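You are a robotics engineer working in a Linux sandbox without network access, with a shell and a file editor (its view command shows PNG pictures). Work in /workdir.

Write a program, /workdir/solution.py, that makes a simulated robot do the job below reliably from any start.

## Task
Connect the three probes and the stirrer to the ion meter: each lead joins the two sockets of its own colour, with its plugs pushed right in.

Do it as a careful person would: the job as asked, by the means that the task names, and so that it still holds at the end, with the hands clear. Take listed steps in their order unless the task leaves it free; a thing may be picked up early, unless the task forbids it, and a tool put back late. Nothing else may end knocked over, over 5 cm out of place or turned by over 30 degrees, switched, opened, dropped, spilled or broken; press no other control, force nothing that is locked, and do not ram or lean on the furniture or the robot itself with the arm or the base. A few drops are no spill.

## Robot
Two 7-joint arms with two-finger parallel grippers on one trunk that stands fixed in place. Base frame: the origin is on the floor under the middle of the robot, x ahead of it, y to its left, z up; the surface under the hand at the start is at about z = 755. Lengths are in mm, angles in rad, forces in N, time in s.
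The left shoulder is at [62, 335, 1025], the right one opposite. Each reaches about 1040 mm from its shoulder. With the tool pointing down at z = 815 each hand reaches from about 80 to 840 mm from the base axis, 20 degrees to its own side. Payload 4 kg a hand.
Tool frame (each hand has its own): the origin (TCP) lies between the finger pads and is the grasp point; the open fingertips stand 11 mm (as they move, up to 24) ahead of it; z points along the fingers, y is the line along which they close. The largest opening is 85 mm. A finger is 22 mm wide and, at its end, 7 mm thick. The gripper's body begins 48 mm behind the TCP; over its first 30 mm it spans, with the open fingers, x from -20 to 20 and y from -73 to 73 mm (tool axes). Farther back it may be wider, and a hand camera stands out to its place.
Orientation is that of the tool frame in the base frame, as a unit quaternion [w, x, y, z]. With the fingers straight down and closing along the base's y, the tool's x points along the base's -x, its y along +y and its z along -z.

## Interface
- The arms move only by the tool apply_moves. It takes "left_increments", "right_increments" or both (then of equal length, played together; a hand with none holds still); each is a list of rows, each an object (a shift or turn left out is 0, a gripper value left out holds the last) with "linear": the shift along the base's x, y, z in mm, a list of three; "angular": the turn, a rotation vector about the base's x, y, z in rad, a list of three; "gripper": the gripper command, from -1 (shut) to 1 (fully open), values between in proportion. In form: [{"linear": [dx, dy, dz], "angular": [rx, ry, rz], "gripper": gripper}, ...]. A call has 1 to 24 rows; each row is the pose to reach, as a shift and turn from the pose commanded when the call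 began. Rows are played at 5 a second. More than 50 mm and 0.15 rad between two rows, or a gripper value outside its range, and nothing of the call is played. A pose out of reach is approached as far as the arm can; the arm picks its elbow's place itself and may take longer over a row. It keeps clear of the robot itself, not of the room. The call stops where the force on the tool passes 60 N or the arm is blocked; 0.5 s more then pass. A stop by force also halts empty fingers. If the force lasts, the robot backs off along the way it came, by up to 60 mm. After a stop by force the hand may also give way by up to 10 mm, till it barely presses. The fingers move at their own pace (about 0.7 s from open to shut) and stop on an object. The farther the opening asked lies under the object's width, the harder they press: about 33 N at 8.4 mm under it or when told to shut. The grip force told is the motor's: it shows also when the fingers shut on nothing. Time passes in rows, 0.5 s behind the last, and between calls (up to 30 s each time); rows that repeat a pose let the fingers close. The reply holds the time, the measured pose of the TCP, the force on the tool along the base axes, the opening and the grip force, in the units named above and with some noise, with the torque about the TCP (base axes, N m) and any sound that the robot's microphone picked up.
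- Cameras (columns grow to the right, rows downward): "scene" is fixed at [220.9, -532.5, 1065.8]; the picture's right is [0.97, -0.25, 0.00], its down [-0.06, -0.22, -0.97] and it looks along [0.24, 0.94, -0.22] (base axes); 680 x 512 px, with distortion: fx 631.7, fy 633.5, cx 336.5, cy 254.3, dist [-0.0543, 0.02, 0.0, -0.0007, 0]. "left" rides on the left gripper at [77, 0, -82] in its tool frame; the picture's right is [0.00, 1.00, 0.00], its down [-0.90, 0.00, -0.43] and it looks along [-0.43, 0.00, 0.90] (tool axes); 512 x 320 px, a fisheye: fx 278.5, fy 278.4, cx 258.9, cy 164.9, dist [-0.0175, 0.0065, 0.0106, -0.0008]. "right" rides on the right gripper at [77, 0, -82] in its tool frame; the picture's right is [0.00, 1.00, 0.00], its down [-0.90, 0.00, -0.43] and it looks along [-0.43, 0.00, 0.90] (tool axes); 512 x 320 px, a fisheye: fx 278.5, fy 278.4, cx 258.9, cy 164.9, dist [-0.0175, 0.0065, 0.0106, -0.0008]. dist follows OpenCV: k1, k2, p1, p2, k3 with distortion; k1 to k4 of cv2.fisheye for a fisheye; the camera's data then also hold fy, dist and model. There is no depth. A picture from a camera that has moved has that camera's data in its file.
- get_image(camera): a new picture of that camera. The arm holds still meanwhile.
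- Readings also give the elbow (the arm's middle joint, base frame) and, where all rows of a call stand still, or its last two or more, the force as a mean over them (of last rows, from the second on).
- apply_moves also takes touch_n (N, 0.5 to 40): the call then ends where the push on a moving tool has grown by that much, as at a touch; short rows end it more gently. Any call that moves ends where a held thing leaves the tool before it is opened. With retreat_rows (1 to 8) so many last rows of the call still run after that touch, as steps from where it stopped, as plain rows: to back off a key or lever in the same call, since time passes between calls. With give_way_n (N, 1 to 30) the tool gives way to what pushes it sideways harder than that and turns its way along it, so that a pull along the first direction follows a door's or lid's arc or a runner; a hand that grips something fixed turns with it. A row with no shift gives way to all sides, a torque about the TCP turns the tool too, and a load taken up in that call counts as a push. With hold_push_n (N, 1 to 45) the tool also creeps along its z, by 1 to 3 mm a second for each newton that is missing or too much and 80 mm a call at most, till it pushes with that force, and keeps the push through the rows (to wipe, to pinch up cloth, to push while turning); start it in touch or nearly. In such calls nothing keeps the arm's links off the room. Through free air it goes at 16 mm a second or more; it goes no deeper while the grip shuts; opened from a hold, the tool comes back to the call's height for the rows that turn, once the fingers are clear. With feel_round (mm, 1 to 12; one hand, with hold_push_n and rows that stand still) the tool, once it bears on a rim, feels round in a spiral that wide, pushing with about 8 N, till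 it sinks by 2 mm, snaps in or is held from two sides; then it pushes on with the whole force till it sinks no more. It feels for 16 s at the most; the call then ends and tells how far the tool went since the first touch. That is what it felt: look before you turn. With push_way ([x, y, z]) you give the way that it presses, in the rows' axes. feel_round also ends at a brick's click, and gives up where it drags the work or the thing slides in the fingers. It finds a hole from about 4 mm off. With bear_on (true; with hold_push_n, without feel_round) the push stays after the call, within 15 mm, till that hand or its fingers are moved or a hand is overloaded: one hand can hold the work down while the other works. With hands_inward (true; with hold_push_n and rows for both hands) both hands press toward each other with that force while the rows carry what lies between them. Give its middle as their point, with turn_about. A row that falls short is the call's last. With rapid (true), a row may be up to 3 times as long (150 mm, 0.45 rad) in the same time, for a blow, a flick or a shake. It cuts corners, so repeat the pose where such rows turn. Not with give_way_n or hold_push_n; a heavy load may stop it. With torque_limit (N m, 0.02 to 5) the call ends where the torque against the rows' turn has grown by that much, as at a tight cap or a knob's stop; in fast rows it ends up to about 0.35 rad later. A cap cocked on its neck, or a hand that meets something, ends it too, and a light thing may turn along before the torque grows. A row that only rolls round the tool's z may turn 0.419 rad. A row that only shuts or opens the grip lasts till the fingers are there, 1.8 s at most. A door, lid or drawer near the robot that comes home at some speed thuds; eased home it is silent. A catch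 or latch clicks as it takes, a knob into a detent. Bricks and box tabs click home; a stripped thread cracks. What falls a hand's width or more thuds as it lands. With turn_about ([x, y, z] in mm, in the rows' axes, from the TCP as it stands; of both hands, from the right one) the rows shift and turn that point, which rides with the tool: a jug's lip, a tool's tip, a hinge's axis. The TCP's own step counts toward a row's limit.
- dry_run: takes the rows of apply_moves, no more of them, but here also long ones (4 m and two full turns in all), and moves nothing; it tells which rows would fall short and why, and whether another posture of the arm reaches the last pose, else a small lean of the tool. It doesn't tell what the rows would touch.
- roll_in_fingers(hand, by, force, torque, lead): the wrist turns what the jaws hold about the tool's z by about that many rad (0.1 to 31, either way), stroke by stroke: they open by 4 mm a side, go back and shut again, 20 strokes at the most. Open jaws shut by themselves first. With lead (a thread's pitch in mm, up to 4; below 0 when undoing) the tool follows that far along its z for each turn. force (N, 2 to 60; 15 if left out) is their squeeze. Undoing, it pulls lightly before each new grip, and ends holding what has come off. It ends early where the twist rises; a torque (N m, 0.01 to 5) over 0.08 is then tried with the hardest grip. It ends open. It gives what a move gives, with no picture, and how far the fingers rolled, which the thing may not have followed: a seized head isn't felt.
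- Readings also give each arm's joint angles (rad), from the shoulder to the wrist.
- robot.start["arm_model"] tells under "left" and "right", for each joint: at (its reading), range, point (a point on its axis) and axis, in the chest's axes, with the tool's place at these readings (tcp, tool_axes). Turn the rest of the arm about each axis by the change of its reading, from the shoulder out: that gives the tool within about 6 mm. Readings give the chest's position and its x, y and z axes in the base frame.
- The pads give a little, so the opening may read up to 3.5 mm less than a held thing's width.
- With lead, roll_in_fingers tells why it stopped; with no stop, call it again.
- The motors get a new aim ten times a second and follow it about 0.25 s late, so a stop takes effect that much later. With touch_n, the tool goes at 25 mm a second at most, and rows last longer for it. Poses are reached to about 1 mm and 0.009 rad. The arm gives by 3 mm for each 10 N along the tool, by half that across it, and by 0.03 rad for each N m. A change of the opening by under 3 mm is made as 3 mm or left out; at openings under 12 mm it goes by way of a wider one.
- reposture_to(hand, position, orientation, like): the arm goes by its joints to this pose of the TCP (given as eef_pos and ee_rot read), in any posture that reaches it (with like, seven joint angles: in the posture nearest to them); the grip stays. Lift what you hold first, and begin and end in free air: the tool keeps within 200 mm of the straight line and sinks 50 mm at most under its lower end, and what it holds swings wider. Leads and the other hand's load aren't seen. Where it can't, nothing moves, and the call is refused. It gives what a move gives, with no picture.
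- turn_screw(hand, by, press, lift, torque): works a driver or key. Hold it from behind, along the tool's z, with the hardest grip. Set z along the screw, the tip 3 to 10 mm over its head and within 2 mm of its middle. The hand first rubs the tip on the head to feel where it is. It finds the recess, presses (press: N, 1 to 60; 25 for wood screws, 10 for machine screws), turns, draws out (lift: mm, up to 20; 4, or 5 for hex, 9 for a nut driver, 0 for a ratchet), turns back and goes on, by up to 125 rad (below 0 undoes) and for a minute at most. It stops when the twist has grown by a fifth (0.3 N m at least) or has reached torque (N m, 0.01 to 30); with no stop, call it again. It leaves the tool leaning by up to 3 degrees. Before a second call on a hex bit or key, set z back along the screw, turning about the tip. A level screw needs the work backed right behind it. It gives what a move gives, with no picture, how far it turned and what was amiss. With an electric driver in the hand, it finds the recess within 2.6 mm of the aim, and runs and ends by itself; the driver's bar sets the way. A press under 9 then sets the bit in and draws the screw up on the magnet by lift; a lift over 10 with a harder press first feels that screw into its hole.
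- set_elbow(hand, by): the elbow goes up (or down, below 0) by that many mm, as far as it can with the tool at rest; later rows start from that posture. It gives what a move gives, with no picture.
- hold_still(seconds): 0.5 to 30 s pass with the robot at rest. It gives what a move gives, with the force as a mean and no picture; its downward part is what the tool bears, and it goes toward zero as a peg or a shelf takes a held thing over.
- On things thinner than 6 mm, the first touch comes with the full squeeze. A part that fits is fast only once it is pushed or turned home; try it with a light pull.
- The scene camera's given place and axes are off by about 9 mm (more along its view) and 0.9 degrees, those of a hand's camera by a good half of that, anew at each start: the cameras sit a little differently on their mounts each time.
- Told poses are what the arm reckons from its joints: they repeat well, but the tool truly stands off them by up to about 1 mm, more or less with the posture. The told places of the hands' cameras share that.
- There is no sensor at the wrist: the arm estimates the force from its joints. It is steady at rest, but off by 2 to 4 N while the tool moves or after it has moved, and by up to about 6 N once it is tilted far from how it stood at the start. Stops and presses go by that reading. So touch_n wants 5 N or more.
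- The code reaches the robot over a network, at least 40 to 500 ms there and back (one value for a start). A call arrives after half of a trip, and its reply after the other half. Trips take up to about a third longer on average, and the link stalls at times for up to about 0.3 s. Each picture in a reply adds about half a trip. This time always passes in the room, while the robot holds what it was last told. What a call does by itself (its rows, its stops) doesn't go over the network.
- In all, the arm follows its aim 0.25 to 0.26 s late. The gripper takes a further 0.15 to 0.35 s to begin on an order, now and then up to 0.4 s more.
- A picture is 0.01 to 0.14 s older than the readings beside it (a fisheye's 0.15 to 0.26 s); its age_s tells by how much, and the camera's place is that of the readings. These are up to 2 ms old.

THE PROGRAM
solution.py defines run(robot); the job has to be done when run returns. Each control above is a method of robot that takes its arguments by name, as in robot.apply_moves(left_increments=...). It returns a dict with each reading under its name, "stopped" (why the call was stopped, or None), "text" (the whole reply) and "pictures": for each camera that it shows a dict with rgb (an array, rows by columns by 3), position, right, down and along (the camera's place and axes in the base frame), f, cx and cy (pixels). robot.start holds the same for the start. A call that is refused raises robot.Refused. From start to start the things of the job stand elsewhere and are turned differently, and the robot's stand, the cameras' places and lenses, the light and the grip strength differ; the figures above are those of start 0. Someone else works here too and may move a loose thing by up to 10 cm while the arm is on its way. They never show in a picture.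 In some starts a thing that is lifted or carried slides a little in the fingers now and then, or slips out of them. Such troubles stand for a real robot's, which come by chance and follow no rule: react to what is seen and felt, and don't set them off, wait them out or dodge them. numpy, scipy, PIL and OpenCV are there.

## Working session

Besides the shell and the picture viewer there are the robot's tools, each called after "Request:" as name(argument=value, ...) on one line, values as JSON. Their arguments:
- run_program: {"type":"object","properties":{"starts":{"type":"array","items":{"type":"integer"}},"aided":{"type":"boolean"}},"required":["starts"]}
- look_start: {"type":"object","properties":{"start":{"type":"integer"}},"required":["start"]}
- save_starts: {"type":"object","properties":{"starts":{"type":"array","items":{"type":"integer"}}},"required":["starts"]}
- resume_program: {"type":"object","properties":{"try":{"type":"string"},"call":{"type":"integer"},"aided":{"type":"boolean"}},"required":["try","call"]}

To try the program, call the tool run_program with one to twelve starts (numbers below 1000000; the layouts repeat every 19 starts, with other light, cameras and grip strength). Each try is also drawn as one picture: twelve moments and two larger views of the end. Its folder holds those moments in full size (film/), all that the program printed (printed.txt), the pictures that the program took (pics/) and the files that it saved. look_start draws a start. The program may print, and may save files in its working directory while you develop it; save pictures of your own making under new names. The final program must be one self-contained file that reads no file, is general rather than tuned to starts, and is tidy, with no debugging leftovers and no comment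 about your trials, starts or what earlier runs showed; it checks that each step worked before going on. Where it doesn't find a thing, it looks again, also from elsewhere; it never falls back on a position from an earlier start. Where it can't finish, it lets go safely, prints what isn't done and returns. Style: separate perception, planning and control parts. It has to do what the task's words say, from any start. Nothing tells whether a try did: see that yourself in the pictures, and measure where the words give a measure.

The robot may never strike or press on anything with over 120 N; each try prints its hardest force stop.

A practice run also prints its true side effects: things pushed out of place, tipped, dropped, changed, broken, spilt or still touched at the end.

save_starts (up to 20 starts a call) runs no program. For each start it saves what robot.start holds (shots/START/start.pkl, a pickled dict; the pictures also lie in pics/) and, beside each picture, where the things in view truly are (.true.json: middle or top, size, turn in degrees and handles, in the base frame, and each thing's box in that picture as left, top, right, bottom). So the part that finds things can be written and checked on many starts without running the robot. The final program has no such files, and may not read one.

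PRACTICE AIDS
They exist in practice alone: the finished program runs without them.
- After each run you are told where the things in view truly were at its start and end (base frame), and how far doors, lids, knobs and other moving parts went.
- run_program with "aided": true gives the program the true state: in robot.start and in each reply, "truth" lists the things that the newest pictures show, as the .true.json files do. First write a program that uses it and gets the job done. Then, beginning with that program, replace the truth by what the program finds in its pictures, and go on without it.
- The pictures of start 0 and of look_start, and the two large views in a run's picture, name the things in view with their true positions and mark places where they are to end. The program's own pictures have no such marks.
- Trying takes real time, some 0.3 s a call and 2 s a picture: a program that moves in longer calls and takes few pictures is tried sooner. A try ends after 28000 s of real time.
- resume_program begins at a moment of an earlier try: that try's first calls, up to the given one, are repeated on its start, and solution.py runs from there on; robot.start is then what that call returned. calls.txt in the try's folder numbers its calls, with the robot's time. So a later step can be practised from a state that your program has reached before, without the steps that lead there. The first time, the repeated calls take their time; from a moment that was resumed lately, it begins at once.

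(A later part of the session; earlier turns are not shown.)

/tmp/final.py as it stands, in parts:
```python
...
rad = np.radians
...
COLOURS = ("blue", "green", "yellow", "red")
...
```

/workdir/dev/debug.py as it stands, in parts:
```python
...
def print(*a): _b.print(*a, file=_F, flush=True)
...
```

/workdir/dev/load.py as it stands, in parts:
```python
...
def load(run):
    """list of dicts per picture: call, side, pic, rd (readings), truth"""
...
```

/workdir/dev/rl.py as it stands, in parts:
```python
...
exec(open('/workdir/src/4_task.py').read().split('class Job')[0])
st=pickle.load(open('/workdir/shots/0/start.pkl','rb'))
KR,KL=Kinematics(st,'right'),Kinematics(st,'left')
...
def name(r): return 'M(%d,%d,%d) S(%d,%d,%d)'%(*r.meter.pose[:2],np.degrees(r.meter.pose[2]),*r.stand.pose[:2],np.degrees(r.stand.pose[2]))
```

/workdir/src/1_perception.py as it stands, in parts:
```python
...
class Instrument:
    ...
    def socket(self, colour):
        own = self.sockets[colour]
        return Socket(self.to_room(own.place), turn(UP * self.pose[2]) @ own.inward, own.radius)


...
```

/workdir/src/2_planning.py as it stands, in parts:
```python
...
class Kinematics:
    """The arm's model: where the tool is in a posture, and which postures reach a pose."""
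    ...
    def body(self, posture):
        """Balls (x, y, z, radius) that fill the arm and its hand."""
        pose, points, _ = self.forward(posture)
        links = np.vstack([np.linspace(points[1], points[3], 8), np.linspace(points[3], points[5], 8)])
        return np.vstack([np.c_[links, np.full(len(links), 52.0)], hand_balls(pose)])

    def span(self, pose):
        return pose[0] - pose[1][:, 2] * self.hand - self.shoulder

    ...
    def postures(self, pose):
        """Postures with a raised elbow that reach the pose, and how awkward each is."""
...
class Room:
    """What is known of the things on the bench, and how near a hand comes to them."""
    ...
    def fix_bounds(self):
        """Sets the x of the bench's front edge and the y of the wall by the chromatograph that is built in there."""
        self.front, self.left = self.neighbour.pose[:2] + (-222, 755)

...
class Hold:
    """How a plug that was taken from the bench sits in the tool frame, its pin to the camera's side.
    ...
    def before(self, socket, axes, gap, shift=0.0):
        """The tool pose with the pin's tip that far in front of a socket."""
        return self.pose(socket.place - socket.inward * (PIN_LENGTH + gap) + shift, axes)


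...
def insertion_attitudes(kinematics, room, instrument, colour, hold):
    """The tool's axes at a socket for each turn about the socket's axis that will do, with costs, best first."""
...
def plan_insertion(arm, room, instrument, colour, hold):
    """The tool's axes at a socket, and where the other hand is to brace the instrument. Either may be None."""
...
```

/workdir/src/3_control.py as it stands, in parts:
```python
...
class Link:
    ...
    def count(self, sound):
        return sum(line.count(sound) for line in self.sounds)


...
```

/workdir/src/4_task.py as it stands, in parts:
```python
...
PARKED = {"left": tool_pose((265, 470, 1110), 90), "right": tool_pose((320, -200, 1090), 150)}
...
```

View /workdir/runs/028_start48213/film.png

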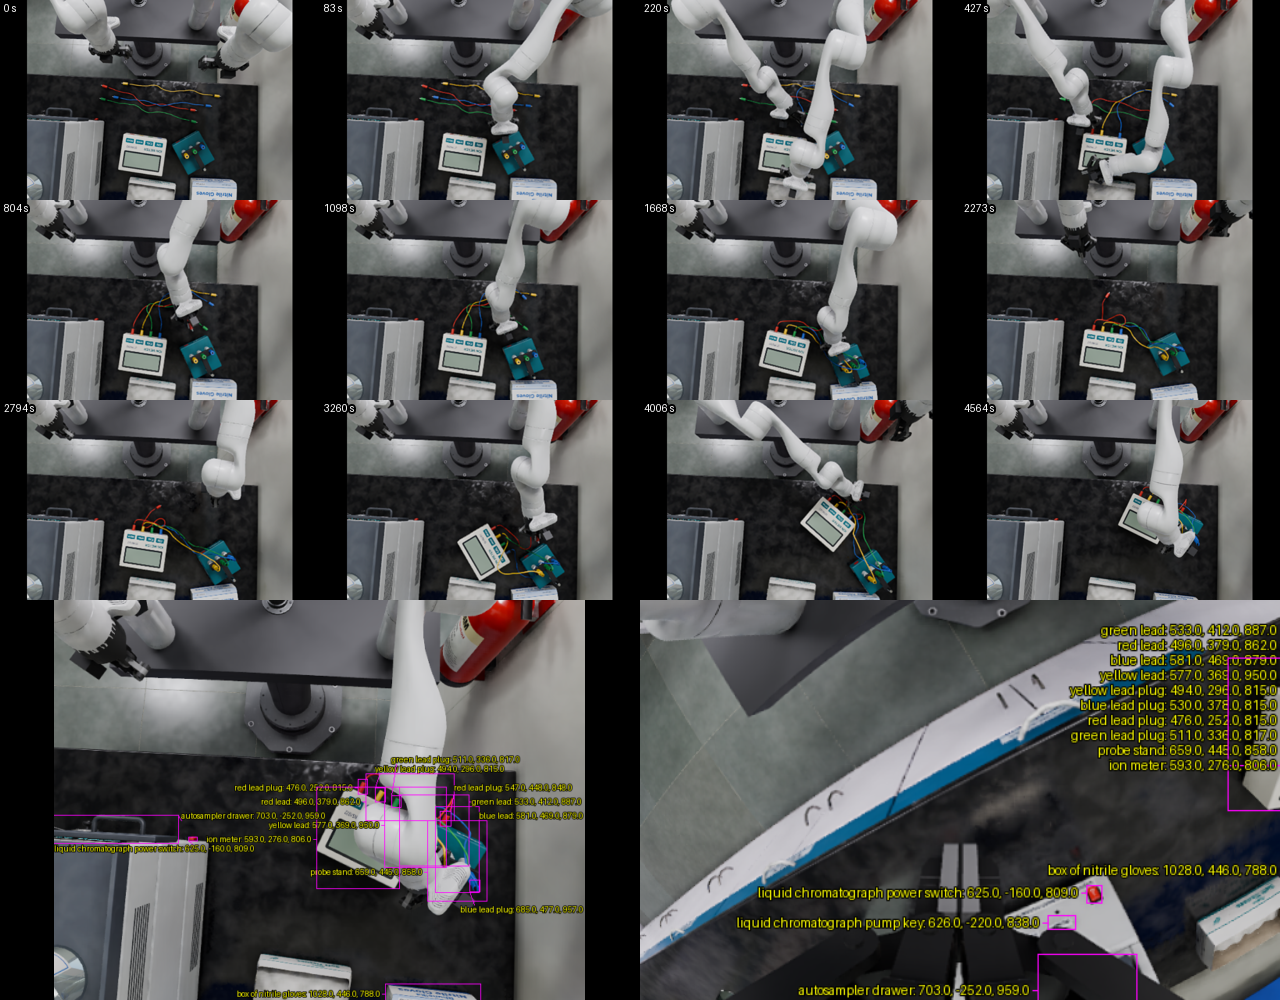

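```bash
cd /workdir && head -5 runs/028_start48213/calls.txt | cut -c1-400; ls runs/028_start48213/pics | head -8; ls -d runs/* | awk -F'_start' '{ if ($2 % 19 == 10) print $0 }'; ls dev; cat build.sh; cat dev/load.py
```

```text
1 2.0 s reposture_to
2 4.4 s apply_moves
3 4.5 s get_image
4 6.6 s reposture_to
5 8.8 s reposture_to
000_left.json
000_left.png
000_right.json
000_right.png
000_scene.json
000_scene.png
003_right.json
003_right.png
runs/010_start10
runs/011_start10
runs/012_start10
runs/016_start10
runs/017_start10
runs/018_start10
runs/019_start10
runs/022_start1207
runs/024_start2499
runs/028_start48213
a1.py
a2.py
a3.py
bak020
bak021
bak023
bak025
base.py
cal0.pkl
calls.py
cam.py
dbg.sh
debug.py
e1.py
e2.py
e3.py
e4.py
e5.py
e6.py
e7.py
e8.py
ed.py
feel.py
inject.py
kin.py
lay.py
load.py
mkplans.py
mkset.py
mont.py
odd.sh
off.py
pl.py
plans.py
rl.py
show.py
solution_019.py
solution_020.py
solution_021.py
solution_022.py
solution_023.py
solution_024.py
solution_025.py
t1.py
t10.py
t11.py
t12.py
t13.py
t14.py
t15.py
t16.py
t17.py
t18.py
t19.py
t2.py
t20.py
t21.py
t22.py
t23.py
t24.py
t25.py
t26.py
t27.py
t28.py
t29.py
t3.py
t30.py
t31.py
t32.py
t33.py
t34.py
t35.py
t36.py
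t37.py
t38.py
t39.py
t4.py
t40.py
t41.py
t42.py
t43.py
t44.py
t5.py
t6.py
t7.py
t8.py
t9.py
#!/bin/bash
# build.sh [extra dev files]: development build with the logging wrapper
cd /workdir; cat src/[0-4]_*.py "$@" dev/debug.py > solution.py
import pickle,json,glob,time,sys,os
for f in sorted(glob.glob('/workdir/src/[0-2]_*.py')): exec(compile(open(f).read(),f,'exec'))
np.set_printoptions(precision=1,suppress=True,linewidth=170)
def load(run):
    """list of dicts per picture: call, side, pic, rd (readings), truth"""
    d=f'/workdir/runs/{run}'; log=pickle.load(open(d+'/log.pkl','rb'))
    files=[f for f in sorted(glob.glob(d+'/pics/*.png'),key=lambda f:int(os.path.basename(f).split('_')[0])) if not os.path.basename(f).startswith('000_')]
    out=[]; rd={}; k=0
    for n,(name,kw,rep) in enumerate(log):
        if 'time' in rep: rd=rep
        if name=='get_image':
            pic=dict(rep['pictures'][kw['camera']]); pic['rgb']=cv2.imread(files[k])[...,::-1].copy()
            assert kw['camera'] in files[k]
            out.append(dict(call=n,side=kw['camera'],pic=pic,rd=rd,truth=rep.get('truth'),file=files[k])); k+=1
    return out,log
def mont(ims,cols,out='/workdir/v/m.png'):
    h=max(i.shape[0] for i in ims); w=max(i.shape[1] for i in ims)
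    ims=[(np.clip(i,0,1)*255).astype(np.uint8) if i.dtype!=np.uint8 else i for i in ims]
    ims=[np.dstack([i]*3) if i.ndim==2 else i for i in ims]
    ims=[np.pad(i,((0,h-i.shape[0]+2),(0,w-i.shape[1]+2),(0,0)),constant_values=128) for i in ims]
    while len(ims)%cols: ims.append(np.zeros_like(ims[0]))
    cv2.imwrite(out,np.vstack([np.hstack(ims[i:i+cols]) for i in range(0,len(ims),cols)])[...,::-1])
```

```bash
cd /workdir && for r in $(ls -d runs/02* | awk -F'_start' '{ if ($2 % 19 == 10) print $0 }'); do echo "== $r"; [ -f $r/debug.txt ] && cut -c1-220 $r/debug.txt | head -70; done; grep -l "NO BRACE" runs/*/debug.txt
```

```text
== runs/022_start1207
[3] right ion meter [701.  83.] -9 0.94
[3] right chromatograph [ 638. -146.] 0 1.0
[10] left probe stand [689. 284.] 33 0.95
[41] left mount [-1.2 -0.2  4.2] [ 0.1 -0.   0.1] [690.7 282.2] 32.1
[64] MOVED ion meter [701.  83.] [686.  89.] 3
[71] right mount [ 4.6 -3.4  0.5] [ 0.3  0.3 -0.2] [692.7  88.3] -5.1
[78] pick right blue [504.6 -81.3] -99 tilt/skew [25.  0.] 0.0 cost 0.0  T [505.0, -80.0, 761.0] -9.0 90
[85]    height -0.0 opening 12.0 grip 26.3
[104]    brace [160.   68.9  78.6] F [ 8.4 -0.1 22.2] gap 124
[111]     feel 0 0 4.7@3 6.5@7 10.9@8 tip [-0.5  0.3] F [-1.5 -6.7] T(ax,side,top) [-0.7 -0.1 -0.6] tilt 90
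[112]     SNAP 1 0 11.1@18 tip [-0.6  0.4] F [-0.9 -6.2] T(ax,side,top) [-1.  -0.  -0.6] tilt 90
[129]    yellow right [430.9 -37.3] -95 cost 32.3 +0.0
[132] pick right green [ 518. -147.] -99 tilt/skew [25.  0.] 0.0 cost 0.0  T [519.0, -147.0, 761.0] -11.0 90
[141]    height -0.1 opening 12.0 grip 25.7
[159]    brace [159.9  23.4  78.8] F [ 7.4  0.3 23.1] gap 130
[166]     feel 0 0 4.1@4 5.2@6 6.7@12 tip [-0.6  0.9] F [-3.3 -4. ] T(ax,side,top) [-0.1 -0.3 -0.2] tilt 88
[169]     SNAP 1 0 9.6@16 11.2@20 11.6@27 tip [-0.8  1.7] F [-1.4 -2.1] T(ax,side,top) [-1.1 -0.4 -0.8] tilt 88
[186]    yellow right [431.1 -36.9] -94 cost 33.6 +0.0
[189] pick right red [ 445.2 -144.2] -96 tilt/skew [25.  0.] 0.0 cost 0.0  T [446.0, -143.0, 761.0] -5.0 90
[196]    height -0.0 opening 12.0 grip 25.6
[213]    brace [159.9 -68.3  78.9] F [ 6.6 -1.4 22.3] gap 113
[220]     feel 0 0 4.1@4 5.1@8 5.9@13 tip [-0.8 -0.2] F [-2.1 -0.5] T(ax,side,top) [-0.4  0.1  0. ] tilt 90
[223]     SNAP 1 0 6.8@15 11.2@14 19.6@17 tip [5.  2.5] F [-1.  -5.4] T(ax,side,top) [-4.5  0.4 -1.2] tilt 89
[242] pick right yellow [429.8 -36.5] -91 tilt/skew [ 25. -32.] 2.5 cost 3.6  T [430.0, -36.0, 761.0] -1.0 90
[248]    height -1.5 opening 12.0 grip 25.7
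[251]    held: back 26.9 side -0.1 opening 12.0 T(ax,side,top) [-1.3  0.7 -0.7] tilt 90
[256]    sight moved [-7.6 -4.9] 2.7
[269]    brace [159.7 -22.9  78.9] F [ 7.6 -1.9 23. ] gap 112
[276]     feel 0 0 3.3@5 4.3@8 5.9@13 tip [-0.6  0.2] F [-2.9 -2.3] T(ax,side,top) [-1.5  0.2 -0.3] tilt 90
[280]     SNAP 1 0 6.4@16 7.4@20 11.7@20 11.9@25 tip [-0.1  2.1] F [-4.1 -2.9] T(ax,side,top) [-1.6 -0.6 -1.6] tilt 89
[304] pick left red [556.8 354.9] 63 tilt/skew [25.  0.] 0.0 cost 0.0  T [556.0, 355.0, 761.0] 152.0 90
[313]    height -0.1 opening 12.0 grip 25.7
[336]     feel 0 0 2.2@4 3.4@8 4.5@12 tip [-0.8 -0.3] F [0.9 0.7] T(ax,side,top) [0.1 0.1 0.2] tilt 90
[339]     SNAP 1 0 5.3@15 9.7@17 22.7@10 tip [-5.5  1.4] F [ 4.  -5.5] T(ax,side,top) [ 0.3 -0.2 -0.7] tilt 89
[357] pick left yellow [462.8 419.1] 80 tilt/skew [25.  0.] 0.0 cost 0.0  T [462.0, 420.0, 761.0] -8.0 90
[363]    height -0.1 opening 12.0 grip 25.6
[380]     feel 0 0 2.8@4 4.0@10 5.2@13 tip [ 0.9 -0.1] F [ 2.3 -0.6] T(ax,side,top) [-0.2  0.2 -0.4] tilt 1
[383]     SNAP 1 0 5.7@15 9.6@18 10.1@27 tip [0.7 0.8] F [ 0.5 -2.3] T(ax,side,top) [-0.1  0.7  0. ] tilt 0
[398] pick left green [616.1 351.4] 86 tilt/skew [38.  0.] 0.0 cost 1.4  T [615.0, 352.0, 761.0] 176.0 90
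[404]    height -0.1 opening 12.0 grip 26.5
[416]    aim True moved [1.4 1.3 0. ]
[424]     feel 0 0 0.7@6 2.6@7 4.0@12 tip [-0.2  0.8] F [-0.8  1.1] T(ax,side,top) [ 0.   0.3 -0.2] tilt 3
[428]     SNAP 1 0 5.0@19 5.5@21 9.6@21 9.6@27 tip [-0.5  1. ] F [-0.5  3.5] T(ax,side,top) [-0.6  0.7  0.1] tilt 4
[443] pick left blue [519.4 430.3] 51 tilt/skew [25.  0.] 0.0 cost 0.0  T [519.0, 431.0, 761.0] 140.0 90
[450]    height -0.1 opening 12.0 grip 25.6
[466]     feel 0 0 2.1@5 3.4@8 4.4@12 tip [ 0.1 -0.1] F [ 1.  -1.6] T(ax,side,top) [-0.4  0.6  0.8] tilt 3
[469]     SNAP 1 0 5.0@15 9.5@19 9.6@26 tip [-0.1  0.9] F [-0.1  0.2] T(ax,side,top) [-0.6  0.6  0.4] tilt 4
[480] DONE {'red', 'yellow', 'green', 'blue'} {'red', 'yellow', 'green', 'blue'} ['heard: snap', 'heard: snap', 'heard: snap', 'heard: snap', 'heard: snap', 'heard: snap', 'heard: snap', 'heard: snap']
== runs/024_start2499
[4] right ion meter [695.  92.] -9 0.9
[4] right chromatograph [ 632. -134.] 0 1.0
[11] left probe stand [683. 287.] 33 0.96
[41] left mount [-3.9  0.4  5. ] [-0.2 -0.1  0. ] [689.5 281.4] 31.6
[74] right mount [ 1.7 -2.7 -0.1] [ 0.1 -0.5 -0.4] [692.3  89.2] -5.0
[92] pick right blue [504.3 -80.4] -98 tilt/skew [25.  0.] 0.0 cost 0.0  T [505.0, -80.0, 761.0] -9.0 90
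[98]    height -0.0 opening 12.0 grip 30.8
[101]    held: back 26.1 side 0.7 opening 12.0 T(ax,side,top) [-0.8 -0.7 -0.5] tilt 90
[117]    brace [159.7  69.2  78.7] F [ 5.7 -0.7 22. ] gap 113
[127]     feel 0 0 3.8@4 6.0@8 6.8@13 tip [0.4 0.5] F [-1.6 -4.4] T(ax,side,top) [-0.3 -0.1 -0.2] tilt 89
[129]     SNAP 1 0 11.3@12 11.3@23 tip [0.6 1.4] F [-0.8 -5.6] T(ax,side,top) [-0.9 -0.6 -1. ] tilt 89
[149] pick right green [ 518.  -146.8] -101 tilt/skew [25.  0.] 0.0 cost 0.0  T [519.0, -147.0, 761.0] -11.0 90
[155]    height -0.0 opening 12.0 grip 30.5
[176]    brace [159.9  23.4  78.8] F [ 6.5 -0.4 24.3] gap 130
[183]     feel 0 0 3.4@4 5.0@6 6.7@13 tip [0.3 0.3] F [-0.1 -4.1] T(ax,side,top) [-0.3  0.1 -0.1] tilt 89
[185]     SNAP 1 0 10.9@14 11.0@23 tip [0.6 1.6] F [-0.9 -4.6] T(ax,side,top) [-0.7 -1.1 -0.3] tilt 88
[205] pick right red [ 444.2 -143. ] -94 tilt/skew [25.  0.] 0.0 cost 0.0  T [445.0, -143.0, 761.0] -4.0 90
[214]    height 0.1 opening 12.0 grip 30.9
[234]    brace [160.  -69.2  79.1] F [ 7.2 -1.6 24.7] gap 111
[244]     feel 0 0 3.5@4 5.2@7 6.1@11 tip [0.  0.1] F [ 0.4 -2.8] T(ax,side,top) [-0.2 -0.2 -0.1] tilt 91
[247]     SNAP 1 0 7.1@16 11.8@16 16.4@22 tip [0.3 2.9] F [-5.1 -3. ] T(ax,side,top) [-5.5 -0.1 -1.1] tilt 88
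[266] pick right yellow [429.1 -36.2] -88 tilt/skew [25.  0.] 0.0 cost 0.0  T [430.0, -36.0, 761.0] 2.0 90
[272]    height 0.1 opening 12.0 grip 31.2
[279]    sight moved [-6.4  0.5] 0.3
[291]    brace [160.2 -23.2  78.7] F [ 8.9 -1.8 22.9] gap 104
[298]     feel 0 0 3.2@4 4.8@8 5.7@11 tip [0.5 0.4] F [ 0.1 -2. ] T(ax,side,top) [-0.  -1.  -0.3] tilt 89
[301]     SNAP 1 0 6.9@15 11.3@17 11.5@25 tip [0.7 0.8] F [-2.7 -6.3] T(ax,side,top) [-0.8 -0.5 -0.3] tilt 89
[328] pick right red [557.4 353.5] 63 tilt/skew [25.  0.] 0.0 cost 0.0  T [558.0, 353.0, 761.0] 150.0 90
[336]    height -0.0 opening 12.0 grip 30.7
[357]    brace [104.6   0.4 129.8] F [ 8.8  4.  28. ] gap 95
[366]     feel 0 0 3.3@5 4.3@7 5.0@10 tip [ 0.4 -0.1] F [-2.5 -1.8] T(ax,side,top) [-0.7 -0.4  0. ] tilt 90
[370]     SNAP 1 0 5.9@15 7.0@22 8.7@20 11.2@19 tip [ 0.3 -0. ] F [-0.4  0.6] T(ax,side,top) [-0.2  0.2  0.6] tilt 91
[399] pick left yellow [465.4 430.7] 84 tilt/skew [25.  0.] 0.0 cost 0.0  T [467.0, 431.0, 761.0] -6.0 90
[405]    height 0.1 opening 12.0 grip 31.0
[408]    held: back 26.1 side -1.2 opening 12.0 T(ax,side,top) [-0.1  2.1  0.3] tilt 90
[422]     feel 0 0 3.6@4 5.1@7 6.2@13 tip [ 0.5 -0.3] F [ 0.4 -3.6] T(ax,side,top) [-0.2  0.8 -0.8] tilt 3
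[424]     SNAP 1 0 10.1@14 10.5@22 tip [0.6 0.2] F [-0.5 -3.2] T(ax,side,top) [-1.5  1.6 -0.9] tilt 3
[439] pick left green [629.2 366.8] 66 tilt/skew [ 50. -10.] 2.5 cost 6.2  T [630.0, 367.0, 761.0] -25.0 90
[445]    height -0.2 opening 12.0 grip 30.5
[448]    held: back 21.8 side -1.3 opening 12.0 T(ax,side,top) [-0.4  2.  -0.4] tilt 90
[464]     feel 0 0 3.0@3 5.1@7 6.3@14 tip [-0.1  0.9] F [-0.1 -0.9] T(ax,side,top) [-1.3  1.  -0.5] tilt 3
[466]     SNAP 1 0 9.8@14 11.1@20 tip [-0.3  1.3] F [-1.3 -1. ] T(ax,side,top) [-2.2  2.  -1.5] tilt 3
[480] pick left blue [516.5 417. ] 52 tilt/skew [25.  0.] 0.0 cost 0.0  T [517.0, 418.0, 761.0] 143.0 90
[487]    height -0.1 opening 12.0 grip 31.0
[490]    held: back 27.4 side -1.0 opening 12.0 T(ax,side,top) [-0.1  2.4  0.2] tilt 90
[505]     feel 0 0 3.3@5 4.4@7 5.5@12 tip [0.2 0.2] F [ 0.2 -2.6] T(ax,side,top) [-0.5  0.4 -0.9] tilt 2
[507]     SNAP 1 0 9.6@14 10.3@22 tip [0.3 1.3] F [ 0.8 -2.2] T(ax,side,top) [-1.3  0.4 -1.3] tilt 3
[518] DONE {'red', 'yellow', 'blue', 'green'} {'red', 'green', 'blue', 'yellow'} ['heard: snap', 'heard: snap', 'heard: snap', 'heard: snap', 'heard: snap', 'heard: snap', 'heard: snap', 'heard: snap']
== runs/028_start48213
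runs/019_start0/debug.txt
runs/019_start14/debug.txt
```

```bash
cd /workdir && cat dev/lay.py | head -40; echo ----; cat dev/pl.py | head -60; echo ----; cat dev/base.py | head -40; ls shots | head -30; ls dev/*.pkl
```

```text
exec(open('/workdir/dev/load.py').read())
exec(open('/workdir/src/4_task.py').read().split('class Job')[0])
def layout(s):
    things={}; plugs=[]
    for f in glob.glob(f'/workdir/shots/{s}/pics/*.true.json'):
        d=json.load(open(f)); d=d['things'] if isinstance(d,dict) and 'things' in d else d
        for t in d:
            if t['name'].endswith('plug'):
                if not any(p['centre']==t['centre'] for p in plugs): plugs.append(t)
            else: things[t['name']]=t
    return things,plugs
if __name__=='__main__' and len(sys.argv)>1 and sys.argv[1]=='list':
    for s in range(19):
        th,pl=layout(s); print(s,[(k,th[k]['centre'],th[k].get('yaw')) for k in ('ion meter','probe stand','liquid chromatograph power switch') if k in th],len(pl))
----
import sys,pickle
log=pickle.load(open(f'/workdir/runs/{sys.argv[1]}/log.pkl','rb')); a,b=int(sys.argv[2]),int(sys.argv[3])
print([(n,kw['camera'][0]) for n,(name,kw,r) in enumerate(log) if name=='get_image' and a<=n<=b])
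----
import numpy as np, cv2, pickle, time
from scipy.spatial.transform import Rotation as Rot
np.set_printoptions(precision=2, suppress=True, linewidth=160)
def unit(v):
    v=np.asarray(v,float); return v/np.linalg.norm(v)
def q2R(q): return Rot.from_quat([q[1],q[2],q[3],q[0]]).as_matrix()
def R2q(R):
    q=Rot.from_matrix(R).as_quat(); return [float(q[3]),float(q[0]),float(q[1]),float(q[2])]
def rv(v): return Rot.from_rotvec(np.asarray(v,float)).as_matrix()
def toolR(yaw, tilt):
    """tool x heading yaw (deg); fingers lean toward +x heading by tilt (deg)"""
    a,t=np.radians(yaw),np.radians(tilt)
    h=np.array([np.cos(a),np.sin(a),0]); up=np.array([0,0,1.])
    z=h*np.sin(t)-up*np.cos(t); x=h*np.cos(t)+up*np.sin(t)
    return np.column_stack([x,np.cross(z,x),z])
CAMP=np.array([77,0,-82.]); CAMR=np.array([[0,1,0],[-.9026,0,-.4305],[-.4305,0,.9026]])
class Rig:
    def __init__(s,robot):
        s.r=robot; s.last=robot.start; s.log=[]; s.cmd={}
        for h in('left','right'): s.sync(h)
    def pose(s,h): return np.array(s.last[h+'_eef_pos']),q2R(s.last[h+'_ee_rot'])
    def sync(s,h): s.cmd[h]=s.pose(h)
    def note(s,kind,rep):
        s.last=rep if 'time' in rep else s.last; s.log.append((kind,dict(rep))); return rep
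    def path(s,h,p,R,step=40,astep=.12,n=None):
        p0,R0=s.cmd[h]; p=np.asarray(p,float); w=Rot.from_matrix(R@R0.T).as_rotvec()
        if n is None: n=int(max(1,np.ceil(np.linalg.norm(p-p0)/step),np.ceil(np.linalg.norm(w)/astep)))
        return [(p0+(p-p0)*k/n, rv(w*k/n)@R0) for k in range(1,n+1)]
    def play(s,paths,grip=None,**kw):
        n=max(len(v) for v in paths.values())
        paths={h:v+[v[-1]]*(n-len(v)) for h,v in paths.items()}
        for i in range(0,n,24):
            a={}
            for h,v in paths.items():
                p0,R0=s.cmd[h]; rows=[]
                for p,R in v[i:i+24]:
                    row={'linear':(p-p0).tolist(),'angular':Rot.from_matrix(R@R0.T).as_rotvec().tolist()}
                    if grip is not None and h in grip: row['gripper']=float(grip[h])
                    rows.append(row)
                a[h+'_increments']=rows; s.cmd[h]=v[i:i+24][-1]
0
1
10
11
12
13
14
15
16
17
18
2
3
4
5
6
7
8
9
dev/cal0.pkl
```

```bash
cd /workdir && python3 - <<'E'
import glob,re,collections
L=collections.defaultdict(list)
for f in sorted(glob.glob('runs/02[0-5]_*/debug.txt')):
    s=int(f.split('start')[1].split('/')[0]); t=open(f).read()
    g=lambda p:re.search(p,t)
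    a=g(r'left mount \[.*?\] \[.*?\] \[(.*?)\] (\S+)'); b=g(r'right mount \[.*?\] \[.*?\] \[(.*?)\] (\S+)'); c=g(r'chromatograph \[(.*?)\]')
    if not(a and b and c): continue
    picks=re.findall(r'pick (\w+) red',t)
    L[s%19].append((a.group(1).split(),a.group(2),b.group(1).split(),b.group(2),c.group(1).split(),picks,t.count('brace [')))
for k in sorted(L):
    print(k,L[k][-1][:5],[ (x[5][-1],x[6]) for x in L[k]])
E
cat dev/debug.py
```

```text
0 (['586.2', '386.3'], '7.6', ['628.7', '160.3'], '-12.6', ['575.', '-35.']) [('right', 5), ('right', 5)]
1 (['495.2', '283.6'], '14.0', ['531.1', '46.5'], '13.4', ['476.', '-131.']) [('right', 5), ('right', 5)]
2 (['559.2', '297.8'], '13.9', ['564.3', '52.5'], '7.9', ['527.', '-143.']) [('right', 5), ('right', 5)]
3 (['579.5', '311.2'], '-0.4', ['588.4', '99.9'], '-23.1', ['527.', '-83.']) [('right', 5), ('right', 5), ('right', 5)]
4 (['511.4', '348.5'], '12.7', ['514.9', '110.3'], '-15.6', ['485.', '-86.']) [('right', 5), ('right', 5)]
5 (['622.2', '346.9'], '6.7', ['659.3', '125.1'], '-0.8', ['569.', '-83.']) [('right', 5), ('right', 3), ('right', 5), ('right', 5), ('right', 5), ('right', 5)]
6 (['588.3', '358.4'], '1.5', ['616.', '140.5'], '-11.1', ['575.', '-38.']) [('right', 5), ('right', 5), ('right', 5)]
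7 (['571.6', '330.6'], '5.7', ['598.3', '95.7'], '3.7', ['527.', '-83.']) [('right', 5), ('right', 5), ('right', 5)]
8 (['548.8', '399.'], '-10.2', ['507.1', '153.7'], '-2.3', ['479.', '-35.']) [('right', 6), ('right', 5), ('right', 5)]
9 (['561.5', '316.7'], '12.1', ['583.6', '94.2'], '-13.2', ['533.', '-134.']) [('right', 5), ('right', 5), ('right', 5)]
10 (['689.5', '281.4'], '31.6', ['692.3', '89.2'], '-5.0', ['632.', '-134.']) [('left', 4), ('right', 5)]

# ---- development wrapper (not part of the final program)
import pickle as _pickle, traceback as _tb
np.set_printoptions(precision=1, suppress=True, linewidth=170)
class _Proxy:
    def __init__(s, r):
        s._r = r; s.start = r.start; s.Refused = r.Refused; s.log = [('start', {}, s._strip(r.start))]; s.n = 0
    def _strip(s, rep):
        rep = dict(rep); rep['pictures'] = {k: {a: b for a, b in v.items() if a != 'rgb'} for k, v in (rep.get('pictures') or {}).items()}
        return rep
    def __getattr__(s, name):
        f = getattr(s._r, name)
        def call(**kw):
            s.n += 1
            try: rep = f(**kw)
            except s._r.Refused as e:
                print('#', s.n, name, 'REFUSED', e); s.log.append((name, kw, {'refused': str(e)})); raise
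            s.log.append((name, kw, s._strip(rep)))
            ex = [l for l in rep['text'].split('\n') if not l.startswith(('left_', 'right_', 'chest', 'time', 'left joints', 'right joints', 'taken', 'stops so far'))]
            if name not in ('get_image', 'dry_run') and (ex or rep['stopped']) and (_VERBOSE or not (('touch_n' in kw and kw['touch_n'] < 6) or 'hold_push_n' in kw or ex == ['heard: snap'])): print('#', s.n, ' | '.join(ex)[:200])
            return rep
        return call
_run = run
import builtins as _b
_F = open('debug.txt', 'w')
def print(*a): _b.print(*a, file=_F, flush=True)
_VERBOSE = False
_P = None
def D(*a): print('[%d]' % _P.n, *a)
def _truth():
    for name, kw, rep in _P.log[::-1]:
        if 'truth' in rep: return rep['truth']
    return []
def T(colour, place, socket=None):
    c = [t for t in _truth() if t['name'] == colour + ' lead plug']
    if not c: return ''
    t = min(c, key=lambda t: np.linalg.norm(t['centre'] - place))
    if socket is not None: return f"T depth {(t['centre'] - place) @ socket.inward + 23:.1f} {t['centre'] - place} tilt {t.get('tilt')}"
    return f"T {t['centre']} {t['yaw']} {t.get('tilt')}"
def TH(colour, arm, hold):
    c = [t for t in _truth() if t['name'] == colour + ' lead plug']
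    if not c: return ''
    p = arm.place + arm.axes @ (hold.face - 14 * hold.axis); t = min(c, key=lambda t: np.linalg.norm(t['centre'] - p))
    e = arm.axes.T @ (t['centre'] - p)
    return f"T(ax,side,top) {np.array([e @ hold.axis, e[1], e @ hold.top])} tilt {t.get('tilt')}"
def run(robot):
    global _P
    _P = _Proxy(robot)
    try: _run(_P)
    except Exception: print(_tb.format_exc())
    finally: _pickle.dump(_P.log, open('log.pkl', 'wb'))Traceback (most recent call last):
  File "<stdin>", line 11, in <module>
IndexError: list index out of range
```

```bash
cd /workdir && python3 - <<'E'
import glob,re,collections,pickle
import numpy as np
L=collections.defaultdict(list)
for f in sorted(glob.glob('runs/02[0-5]_*/debug.txt')):
    s=int(f.split('start')[1].split('/')[0]); t=open(f).read()
    g=lambda p:re.search(p,t)
    a=g(r'left mount \[.*?\] \[.*?\] \[(.*?)\] (\S+)'); b=g(r'right mount \[.*?\] \[.*?\] \[(.*?)\] (\S+)'); c=g(r'chromatograph \[(.*?)\]')
    if not(a and b and c): continue
    picks=re.findall(r'pick (\w+) red',t) or ['-']
    F=lambda m:np.array([*map(float,m.group(1).split()),np.radians(float(m.group(2)))])
    L[s%19].append((F(a),F(b),np.array([*map(float,c.group(1).split()),0]),picks[-1],t.count('brace [')))
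np.set_printoptions(precision=2,suppress=True)
for k in sorted(L):
    x=L[k][-1]; print(k,x[0][:2],round(np.degrees(x[0][2])),x[1][:2],round(np.degrees(x[1][2])),x[2][:2],[(x[3],x[4]) for x in L[k]])
pickle.dump({k:L[k][-1][:3] for k in L},open('dev/poses.pkl','wb'))
E
cat > dev/t45.py <<'E'
exec(open('/workdir/dev/load.py').read())
exec(open('/workdir/src/4_task.py').read().split('class Job')[0])
start=pickle.load(open('/workdir/shots/0/start.pkl','rb'))
P=pickle.load(open('/workdir/dev/poses.pkl','rb'))
class A:
    def __init__(s,side):
        s.side=side; s.kinematics=Kinematics(start,side)
        p,c=s.kinematics.postures(PARKED[side]); s.posture=p[np.argmin(c)]; s.body=s.kinematics.body(s.posture)
Lf,Rt=A('left'),A('right'); Lf.other,Rt.other=Rt,Lf
def mkroom(st,me,ne):
    room=Room(); room.stand.pose,room.meter.pose,room.neighbour.pose=st,me,ne; room.fix_bounds(); return room
if __name__=='__main__' and len(sys.argv)>1 and sys.argv[1]=='a':
  for k in sorted(P):
    room=mkroom(*P[k]); room.meter.plugged=set(COLOURS)
    out=[]
    for arm in (Rt,Lf):
        for tilt in (25,38,50):
            h=Hold(rad(tilt)); at=insertion_attitudes(arm.kinematics,room,room.stand,'red',h)
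            if not at: out.append(f'{arm.side[0]}{tilt}: --'); continue
            ax,br=plan_insertion(arm,room,room.stand,'red',h)
            sp=np.linalg.norm(arm.kinematics.span(h.before(room.stand.socket('red'),ax,-9)))
            out.append(f'{arm.side[0]}{tilt}: c{at[0][0]:.1f} span {sp:.0f} {"B" if br else "nobrace"}')
    print(k,' | '.join(out))
  print(Rt.kinematics.upper+Rt.kinematics.fore, Rt.kinematics.hand, Rt.kinematics.shoulder)
E
time python3 dev/t45.py a
```

```text
0 [586.2 386.3] 8 [628.7 160.3] -13 [575. -35.] [('right', 5), ('right', 5)]
1 [495.2 283.6] 14 [531.1  46.5] 13 [ 476. -131.] [('right', 5), ('right', 5)]
2 [559.2 297.8] 14 [564.3  52.5] 8 [ 527. -143.] [('right', 5), ('right', 5)]
3 [579.5 311.2] 0 [588.4  99.9] -23 [527. -83.] [('right', 5), ('right', 5), ('right', 5)]
4 [511.4 348.5] 13 [514.9 110.3] -16 [485. -86.] [('right', 5), ('right', 5)]
5 [622.2 346.9] 7 [659.3 125.1] -1 [569. -83.] [('right', 5), ('right', 3), ('right', 5), ('right', 5), ('right', 5), ('right', 5)]
6 [588.3 358.4] 2 [616.  140.5] -11 [575. -38.] [('right', 5), ('right', 5), ('right', 5)]
7 [571.6 330.6] 6 [598.3  95.7] 4 [527. -83.] [('right', 5), ('right', 5), ('right', 5)]
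8 [548.8 399. ] -10 [507.1 153.7] -2 [479. -35.] [('right', 6), ('right', 5), ('right', 5)]
9 [561.5 316.7] 12 [583.6  94.2] -13 [ 533. -134.] [('right', 5), ('right', 5), ('right', 5)]
10 [689.5 281.4] 32 [692.3  89.2] -5 [ 632. -134.] [('left', 4), ('right', 5)]
11 [595.6 342.9] 3 [600.9 119.3] -5 [572. -86.] [('-', 4), ('right', 5), ('right', 5)]
12 [542.3 314. ] 0 [573.2  57.6] 14 [ 524. -128.] [('right', 5), ('right', 5), ('right', 7), ('right', 5)]
13 [596.6 340.2] -1 [579.2  90.1] -4 [ 530. -140.] [('right', 5), ('right', 5), ('right', 5), ('right', 5), ('right', 5), ('right', 5)]
14 [648.1 262.3] 2 [600.   61.6] -8 [ 575. -143.] [('right', 5), ('right', 5), ('right', 5)]
15 [676.3 253.4] 31 [681.5  69.7] -1 [ 629. -134.] [('right', 7), ('right', 5), ('right', 5)]
16 [546.9 292.9] -5 [544.   61.8] -1 [ 524. -134.] [('right', 5), ('right', 5), ('right', 5)]
17 [508.7 343.3] -2 [500.7 124.1] -7 [479. -86.] [('right', 5), ('right', 5), ('right', 5), ('right', 5), ('right', 5), ('right', 5)]
18 [573.7 246.7] 3 [600.7  52. ] -2 [ 524. -134.] [('-', 3), ('right', 5), ('right', 5)]
0 r25: c2.5 span 651 B | r38: c1.4 span 643 B | r50: c0.8 span 649 B | l25: c0.0 span 383 nobrace | l38: c0.0 span 315 nobrace | l50: c3.0 span 307 nobrace
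1 r25: c0.0 span 540 B | r38: c0.0 span 547 B | r50: c0.0 span 542 B | l25: c0.0 span 325 B | l38: c1.2 span 295 B | l50: c2.1 span 305 B
2 r25: c0.0 span 591 B | r38: c0.0 span 568 B | r50: c0.0 span 580 B | l25: c0.0 span 379 B | l38: c0.0 span 322 B | l50: c0.7 span 302 B
3 r25: c1.0 span 615 B | r38: c0.2 span 590 B | r50: c0.0 span 605 B | l25: c0.0 span 370 B | l38: c0.7 span 353 B | l50: c3.5 span 314 B
4 r25: c0.7 span 578 B | r38: c0.0 span 590 B | r50: c0.0 span 591 B | l25: c0.0 span 320 B | l38: c2.1 span 292 B | l50: c3.5 span 308 B
5 r25: c2.1 span 667 B | r38: c1.3 span 654 B | r50: c0.4 span 654 B | l25: c0.0 span 419 nobrace | l38: c0.0 span 353 nobrace | l50: c0.7 span 314 nobrace
6 r25: c2.1 span 630 B | r38: c1.4 span 631 B | r50: c0.7 span 645 B | l25: c0.0 span 380 nobrace | l38: c0.5 span 312 nobrace | l50: c3.8 span 306 nobrace
7 r25: c1.3 span 623 B | r38: c0.0 span 616 B | r50: c0.0 span 621 B | l25: c0.0 span 358 B | l38: c0.7 span 305 B | l50: c2.8 span 311 B
8 r25: c2.8 span 623 B | r38: c2.8 span 627 B | r50: c2.8 span 601 B | l25: c0.0 span 369 B | l38: c1.4 span 307 B | l50: c3.0 span 298 B
9 r25: c0.7 span 606 B | r38: c0.0 span 587 B | r50: c0.0 span 604 B | l25: c0.0 span 359 B | l38: c0.0 span 312 B | l50: c1.4 span 305 B
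10 r25: c3.3 span 720 B | r38: c0.0 span 655 B | r50: c0.0 span 607 B | l25: c0.0 span 547 nobrace | l38: c0.0 span 505 nobrace | l50: c0.0 span 477 nobrace
11 r25: c1.8 span 648 B | r38: c0.8 span 618 B | r50: c0.3 span 629 B | l25: c0.0 span 389 B | l38: c0.0 span 322 B | l50: c2.8 span 313 B
12 r25: c0.7 span 595 B | r38: c0.0 span 600 B | r50: c0.0 span 568 B | l25: c0.0 span 332 B | l38: c2.7 span 304 B | l50: c4.2 span 304 B
13 r25: c2.0 span 621 B | r38: c1.3 span 624 B | r50: c0.7 span 640 B | l25: c0.0 span 386 B | l38: c0.0 span 319 B | l50: c3.5 span 298 B
14 r25: c0.9 span 647 B | r38: c0.0 span 609 B | r50: c0.0 span 631 B | l25: c0.0 span 453 nobrace | l38: c0.0 span 389 nobrace | l50: c0.0 span 342 nobrace
15 r25: c2.7 span 699 B | r38: c0.7 span 635 B | r50: c0.0 span 578 B | l25: c0.7 span 514 nobrace | l38: c0.7 span 475 nobrace | l50: c0.0 span 476 nobrace
16 r25: c0.7 span 556 B | r38: c0.0 span 570 B | r50: c0.0 span 571 B | l25: c0.0 span 344 B | l38: c2.8 span 308 B | l50: c4.9 span 309 B
17 r25: c0.8 span 575 B | r38: c0.7 span 591 B | r50: c0.0 span 550 B | l25: c1.9 span 322 B | l38: c4.9 span 303 B | l50: c7.1 span 285 nobrace
18 r25: c0.0 span 559 B | r38: c0.0 span 550 B | r50: c0.0 span 578 B | l25: c0.0 span 372 B | l38: c0.0 span 439 B | l50: c1.4 span 370 B
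735.1386549828007 309.49998354329455 [  60.2 -329.9 1025. ]
real	3m33.328s
user	3m29.636s
sys	0m0.119s
```

```bash
cd /workdir && cp -r src dev/bak028 && cp solution.py dev/solution_028.py && cat dev/ed.py; cat > dev/t46.py <<'E'
exec(open('/workdir/dev/t45.py').read().split("if __name__")[0])
for k in sorted(P):
    room=mkroom(*P[k]); out=[]; t0=time.time()
    for inst,order in ((room.meter,COLOURS),(room.stand,COLOURS[::-1])):
        for c in order:
            arm=Lf if inst.sockets[c].upright else Rt
            cs=[]
            for t in (25,38,50,12):
                at=insertion_attitudes(arm.kinematics,room,inst,c,Hold(rad(t))); cs.append(at[0][0] if at else np.inf)
            tot=np.array(cs)+6*np.abs(rad([0,13,25,13]))
            out.append('%s%s:%s>%d'%(inst.name[0],c[0],'/'.join('%.1f'%x if np.isfinite(x) else '-' for x in cs),(25,38,50,12)[np.argmin(tot)]))
            inst.plugged.add(c)
    print(k,' '.join(out),'%.0fs'%(time.time()-t0),flush=True)
E
time python3 dev/t46.py
```

```text
def edit(p,pairs):
    s=open(p).read()
    for a,b in pairs:
        if isinstance(a,tuple):
            assert s.count(a[0])==1,(p,s.count(a[0]),a[0]); i=s.index(a[0]); j=s.index(a[1],i+1) if a[1] else len(s); s=s[:i]+b+s[j:]
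        else:
            assert s.count(a)==1,(p,s.count(a),a); s=s.replace(a,b)
    open(p,'w').write(s)
0 ib:1.4/1.3/0.7/2.1>25 ig:0.7/0.0/0.0/1.4>25 iy:0.0/0.0/0.0/0.7>25 ir:0.0/0.0/0.0/0.0>25 pr:2.5/1.4/0.8/3.8>25 py:0.0/0.0/0.0/0.0>25 pg:0.0/0.0/0.0/0.0>25 pb:0.0/0.0/0.0/0.0>25 4s
1 ib:0.0/0.0/0.0/0.0>25 ig:0.0/0.0/0.0/0.0>25 iy:0.0/0.0/0.0/0.0>25 ir:0.0/0.0/0.0/0.0>25 pr:0.0/0.0/0.0/2.1>25 py:2.8/0.7/0.0/2.8>38 pg:2.4/1.2/0.0/2.8>25 pb:2.1/1.0/0.0/2.2>25 4s
2 ib:0.0/0.0/0.0/0.0>25 ig:0.0/0.0/0.0/0.0>25 iy:0.0/0.0/0.0/0.0>25 ir:0.0/0.0/0.0/0.0>25 pr:0.0/0.0/0.0/2.1>25 py:0.1/0.0/0.0/1.4>25 pg:0.7/0.0/0.0/1.4>25 pb:0.7/0.0/0.0/1.4>25 5s
3 ib:0.7/0.6/0.2/1.3>25 ig:0.0/0.0/0.0/0.2>25 iy:0.0/0.0/0.0/0.0>25 ir:0.0/0.0/0.0/0.0>25 pr:1.0/0.2/0.0/2.1>25 py:0.0/0.0/0.0/0.0>25 pg:0.0/0.0/0.0/0.0>25 pb:0.0/0.0/0.0/0.0>25 4s
4 ib:0.0/0.0/0.0/0.0>25 ig:0.0/0.0/0.0/0.0>25 iy:0.0/0.0/0.0/0.0>25 ir:0.0/0.0/0.0/0.0>25 pr:0.7/0.0/0.0/2.1>25 py:1.4/0.0/0.0/2.1>38 pg:1.4/0.0/0.0/1.4>38 pb:0.7/0.0/0.0/1.4>25 4s
5 ib:0.7/0.0/0.0/2.1>25 ig:0.0/0.0/0.0/1.4>25 iy:0.0/0.0/0.0/0.5>25 ir:0.0/0.0/0.0/0.0>25 pr:2.1/1.3/0.4/3.6>25 py:0.0/0.0/0.0/0.0>25 pg:0.0/0.0/0.0/0.0>25 pb:0.0/0.0/0.0/0.0>25 4s
6 ib:1.0/0.7/0.0/1.8>25 ig:0.0/0.0/0.0/0.7>25 iy:0.0/0.0/0.0/0.0>25 ir:0.0/0.0/0.0/0.0>25 pr:2.1/1.4/0.7/2.8>25 py:0.0/0.0/0.0/0.0>25 pg:0.0/0.0/0.0/0.0>25 pb:0.0/0.0/0.0/0.0>25 4s
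7 ib:0.0/0.0/0.0/0.0>25 ig:0.0/0.0/0.0/0.0>25 iy:0.0/0.0/0.0/0.0>25 ir:0.0/0.0/0.0/0.0>25 pr:1.3/0.0/0.0/2.1>25 py:0.0/0.0/0.0/0.0>25 pg:0.0/0.0/0.0/0.0>25 pb:0.0/0.0/0.0/0.0>25 4s
8 ib:0.0/0.0/0.0/0.0>25 ig:0.0/0.0/0.0/0.0>25 iy:0.0/0.0/0.0/0.0>25 ir:0.0/0.0/0.0/0.0>25 pr:2.8/2.8/2.8/2.8>25 py:0.0/0.0/0.0/0.0>25 pg:0.0/0.0/0.0/0.0>25 pb:0.0/0.0/0.0/0.0>25 4s
9 ib:0.0/0.0/0.0/0.7>25 ig:0.0/0.0/0.0/0.0>25 iy:0.0/0.0/0.0/0.0>25 ir:0.0/0.0/0.0/0.0>25 pr:0.7/0.0/0.0/2.1>25 py:0.0/0.0/0.0/1.0>25 pg:0.0/0.0/0.0/0.7>25 pb:0.0/0.0/0.0/0.7>25 4s
10 ib:0.8/0.0/0.0/2.1>25 ig:0.0/0.0/0.0/1.4>25 iy:0.0/0.0/0.0/0.7>25 ir:0.0/0.0/0.0/0.0>25 pr:3.3/0.0/0.0/->38 py:0.0/0.0/0.0/0.0>25 pg:0.0/0.0/0.0/0.0>25 pb:0.0/0.0/0.0/0.0>25 4s
11 ib:0.0/0.0/0.0/1.0>25 ig:0.0/0.0/0.0/0.0>25 iy:0.0/0.0/0.0/0.0>25 ir:0.0/0.0/0.0/0.0>25 pr:1.8/0.8/0.3/2.8>25 py:0.0/0.0/0.0/0.0>25 pg:0.0/0.0/0.0/0.0>25 pb:0.0/0.0/0.0/0.0>25 4s
12 ib:0.0/0.0/0.0/0.0>25 ig:0.0/0.0/0.0/0.0>25 iy:0.0/0.0/0.0/0.0>25 ir:0.0/0.0/0.0/0.0>25 pr:0.7/0.0/0.0/2.1>25 py:0.0/0.0/0.0/0.7>25 pg:0.0/0.0/0.0/0.0>25 pb:0.0/0.0/0.0/0.0>25 4s
13 ib:0.0/0.0/0.0/0.0>25 ig:0.0/0.0/0.0/0.0>25 iy:0.0/0.0/0.0/0.0>25 ir:0.0/0.0/0.0/0.0>25 pr:2.0/1.3/0.7/2.8>25 py:0.0/0.0/0.0/0.0>25 pg:0.0/0.0/0.0/0.0>25 pb:0.0/0.0/0.0/0.0>25 4s
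14 ib:0.0/0.0/0.0/0.0>25 ig:0.0/0.0/0.0/0.0>25 iy:0.0/0.0/0.0/0.0>25 ir:0.0/0.0/0.0/0.0>25 pr:0.9/0.0/0.0/->25 py:0.0/0.0/0.0/0.0>25 pg:0.0/0.0/0.0/0.0>25 pb:0.0/0.0/0.0/0.0>25 4s
15 ib:0.0/0.0/0.0/1.4>25 ig:0.0/0.0/0.0/0.7>25 iy:0.0/0.0/0.0/0.0>25 ir:0.0/0.0/0.0/0.0>25 pr:2.7/0.7/0.0/->38 py:0.0/0.0/0.0/0.0>25 pg:0.0/0.0/0.0/0.0>25 pb:0.0/0.0/0.0/0.0>25 4s
16 ib:0.0/0.0/0.0/0.0>25 ig:0.0/0.0/0.0/0.0>25 iy:0.0/0.0/0.0/0.0>25 ir:0.0/0.0/0.0/0.0>25 pr:0.7/0.0/0.0/2.1>25 py:0.0/0.0/0.0/0.7>25 pg:0.0/0.0/0.0/0.7>25 pb:0.0/0.0/0.0/0.0>25 4s
17 ib:0.0/0.0/0.0/0.0>25 ig:0.0/0.0/0.0/0.0>25 iy:0.0/0.0/0.0/0.0>25 ir:0.0/0.0/0.0/0.0>25 pr:0.8/0.7/0.0/2.1>25 py:0.7/0.0/0.0/1.0>25 pg:0.0/0.0/0.0/0.7>25 pb:0.0/0.0/0.0/0.0>25 4s
18 ib:0.0/0.0/0.0/0.0>25 ig:0.0/0.0/0.0/0.0>25 iy:0.0/0.0/0.0/0.0>25 ir:0.0/0.0/0.0/0.0>25 pr:0.0/0.0/0.0/2.1>25 py:0.0/0.0/0.0/0.1>25 pg:0.0/0.0/0.0/0.0>25 pb:0.0/0.0/0.0/0.0>25 4s
real	1m18.712s
user	1m17.473s
sys	0m0.098s
```

```bash
cd /workdir && python3 - <<'E'
import glob,re,collections
st=collections.defaultdict(lambda:collections.Counter())
for f in sorted(glob.glob('runs/02[0-7]_*/debug.txt')):
    cur=None; braced=False
    for l in open(f):
        m=re.search(r'pick (\w+) (\w+) .*tilt/skew \[\s*(\d+)',l)
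        if m: cur=int(m.group(3)); braced=False; high='HIGH' in l
        if ' brace [' in l: braced=True
        if 'SNAP' in l: st[cur,braced]['snap']+=1
        if 'does not go' in l: st[cur,braced]['fail']+=1; print(f,l.strip())
        if 'has slid' in l: st[cur,braced]['slid']+=1
for k in sorted(st): print(k,dict(st[k]))
E
```

```text
runs/020_start11/debug.txt the green plug does not go into the ion meter
runs/020_start15/debug.txt the red plug does not go into the probe stand
runs/022_start100/debug.txt the green plug does not go into the probe stand
runs/023_start1304/debug.txt the red plug does not go into the probe stand
(12, False) {'snap': 15}
(12, True) {'snap': 1}
(25, False) {'snap': 194, 'fail': 1}
(25, True) {'snap': 312, 'fail': 3, 'slid': 2}
(38, False) {'snap': 1}
(38, True) {'snap': 38}
(50, False) {'snap': 2}
(50, True) {'snap': 17}
```

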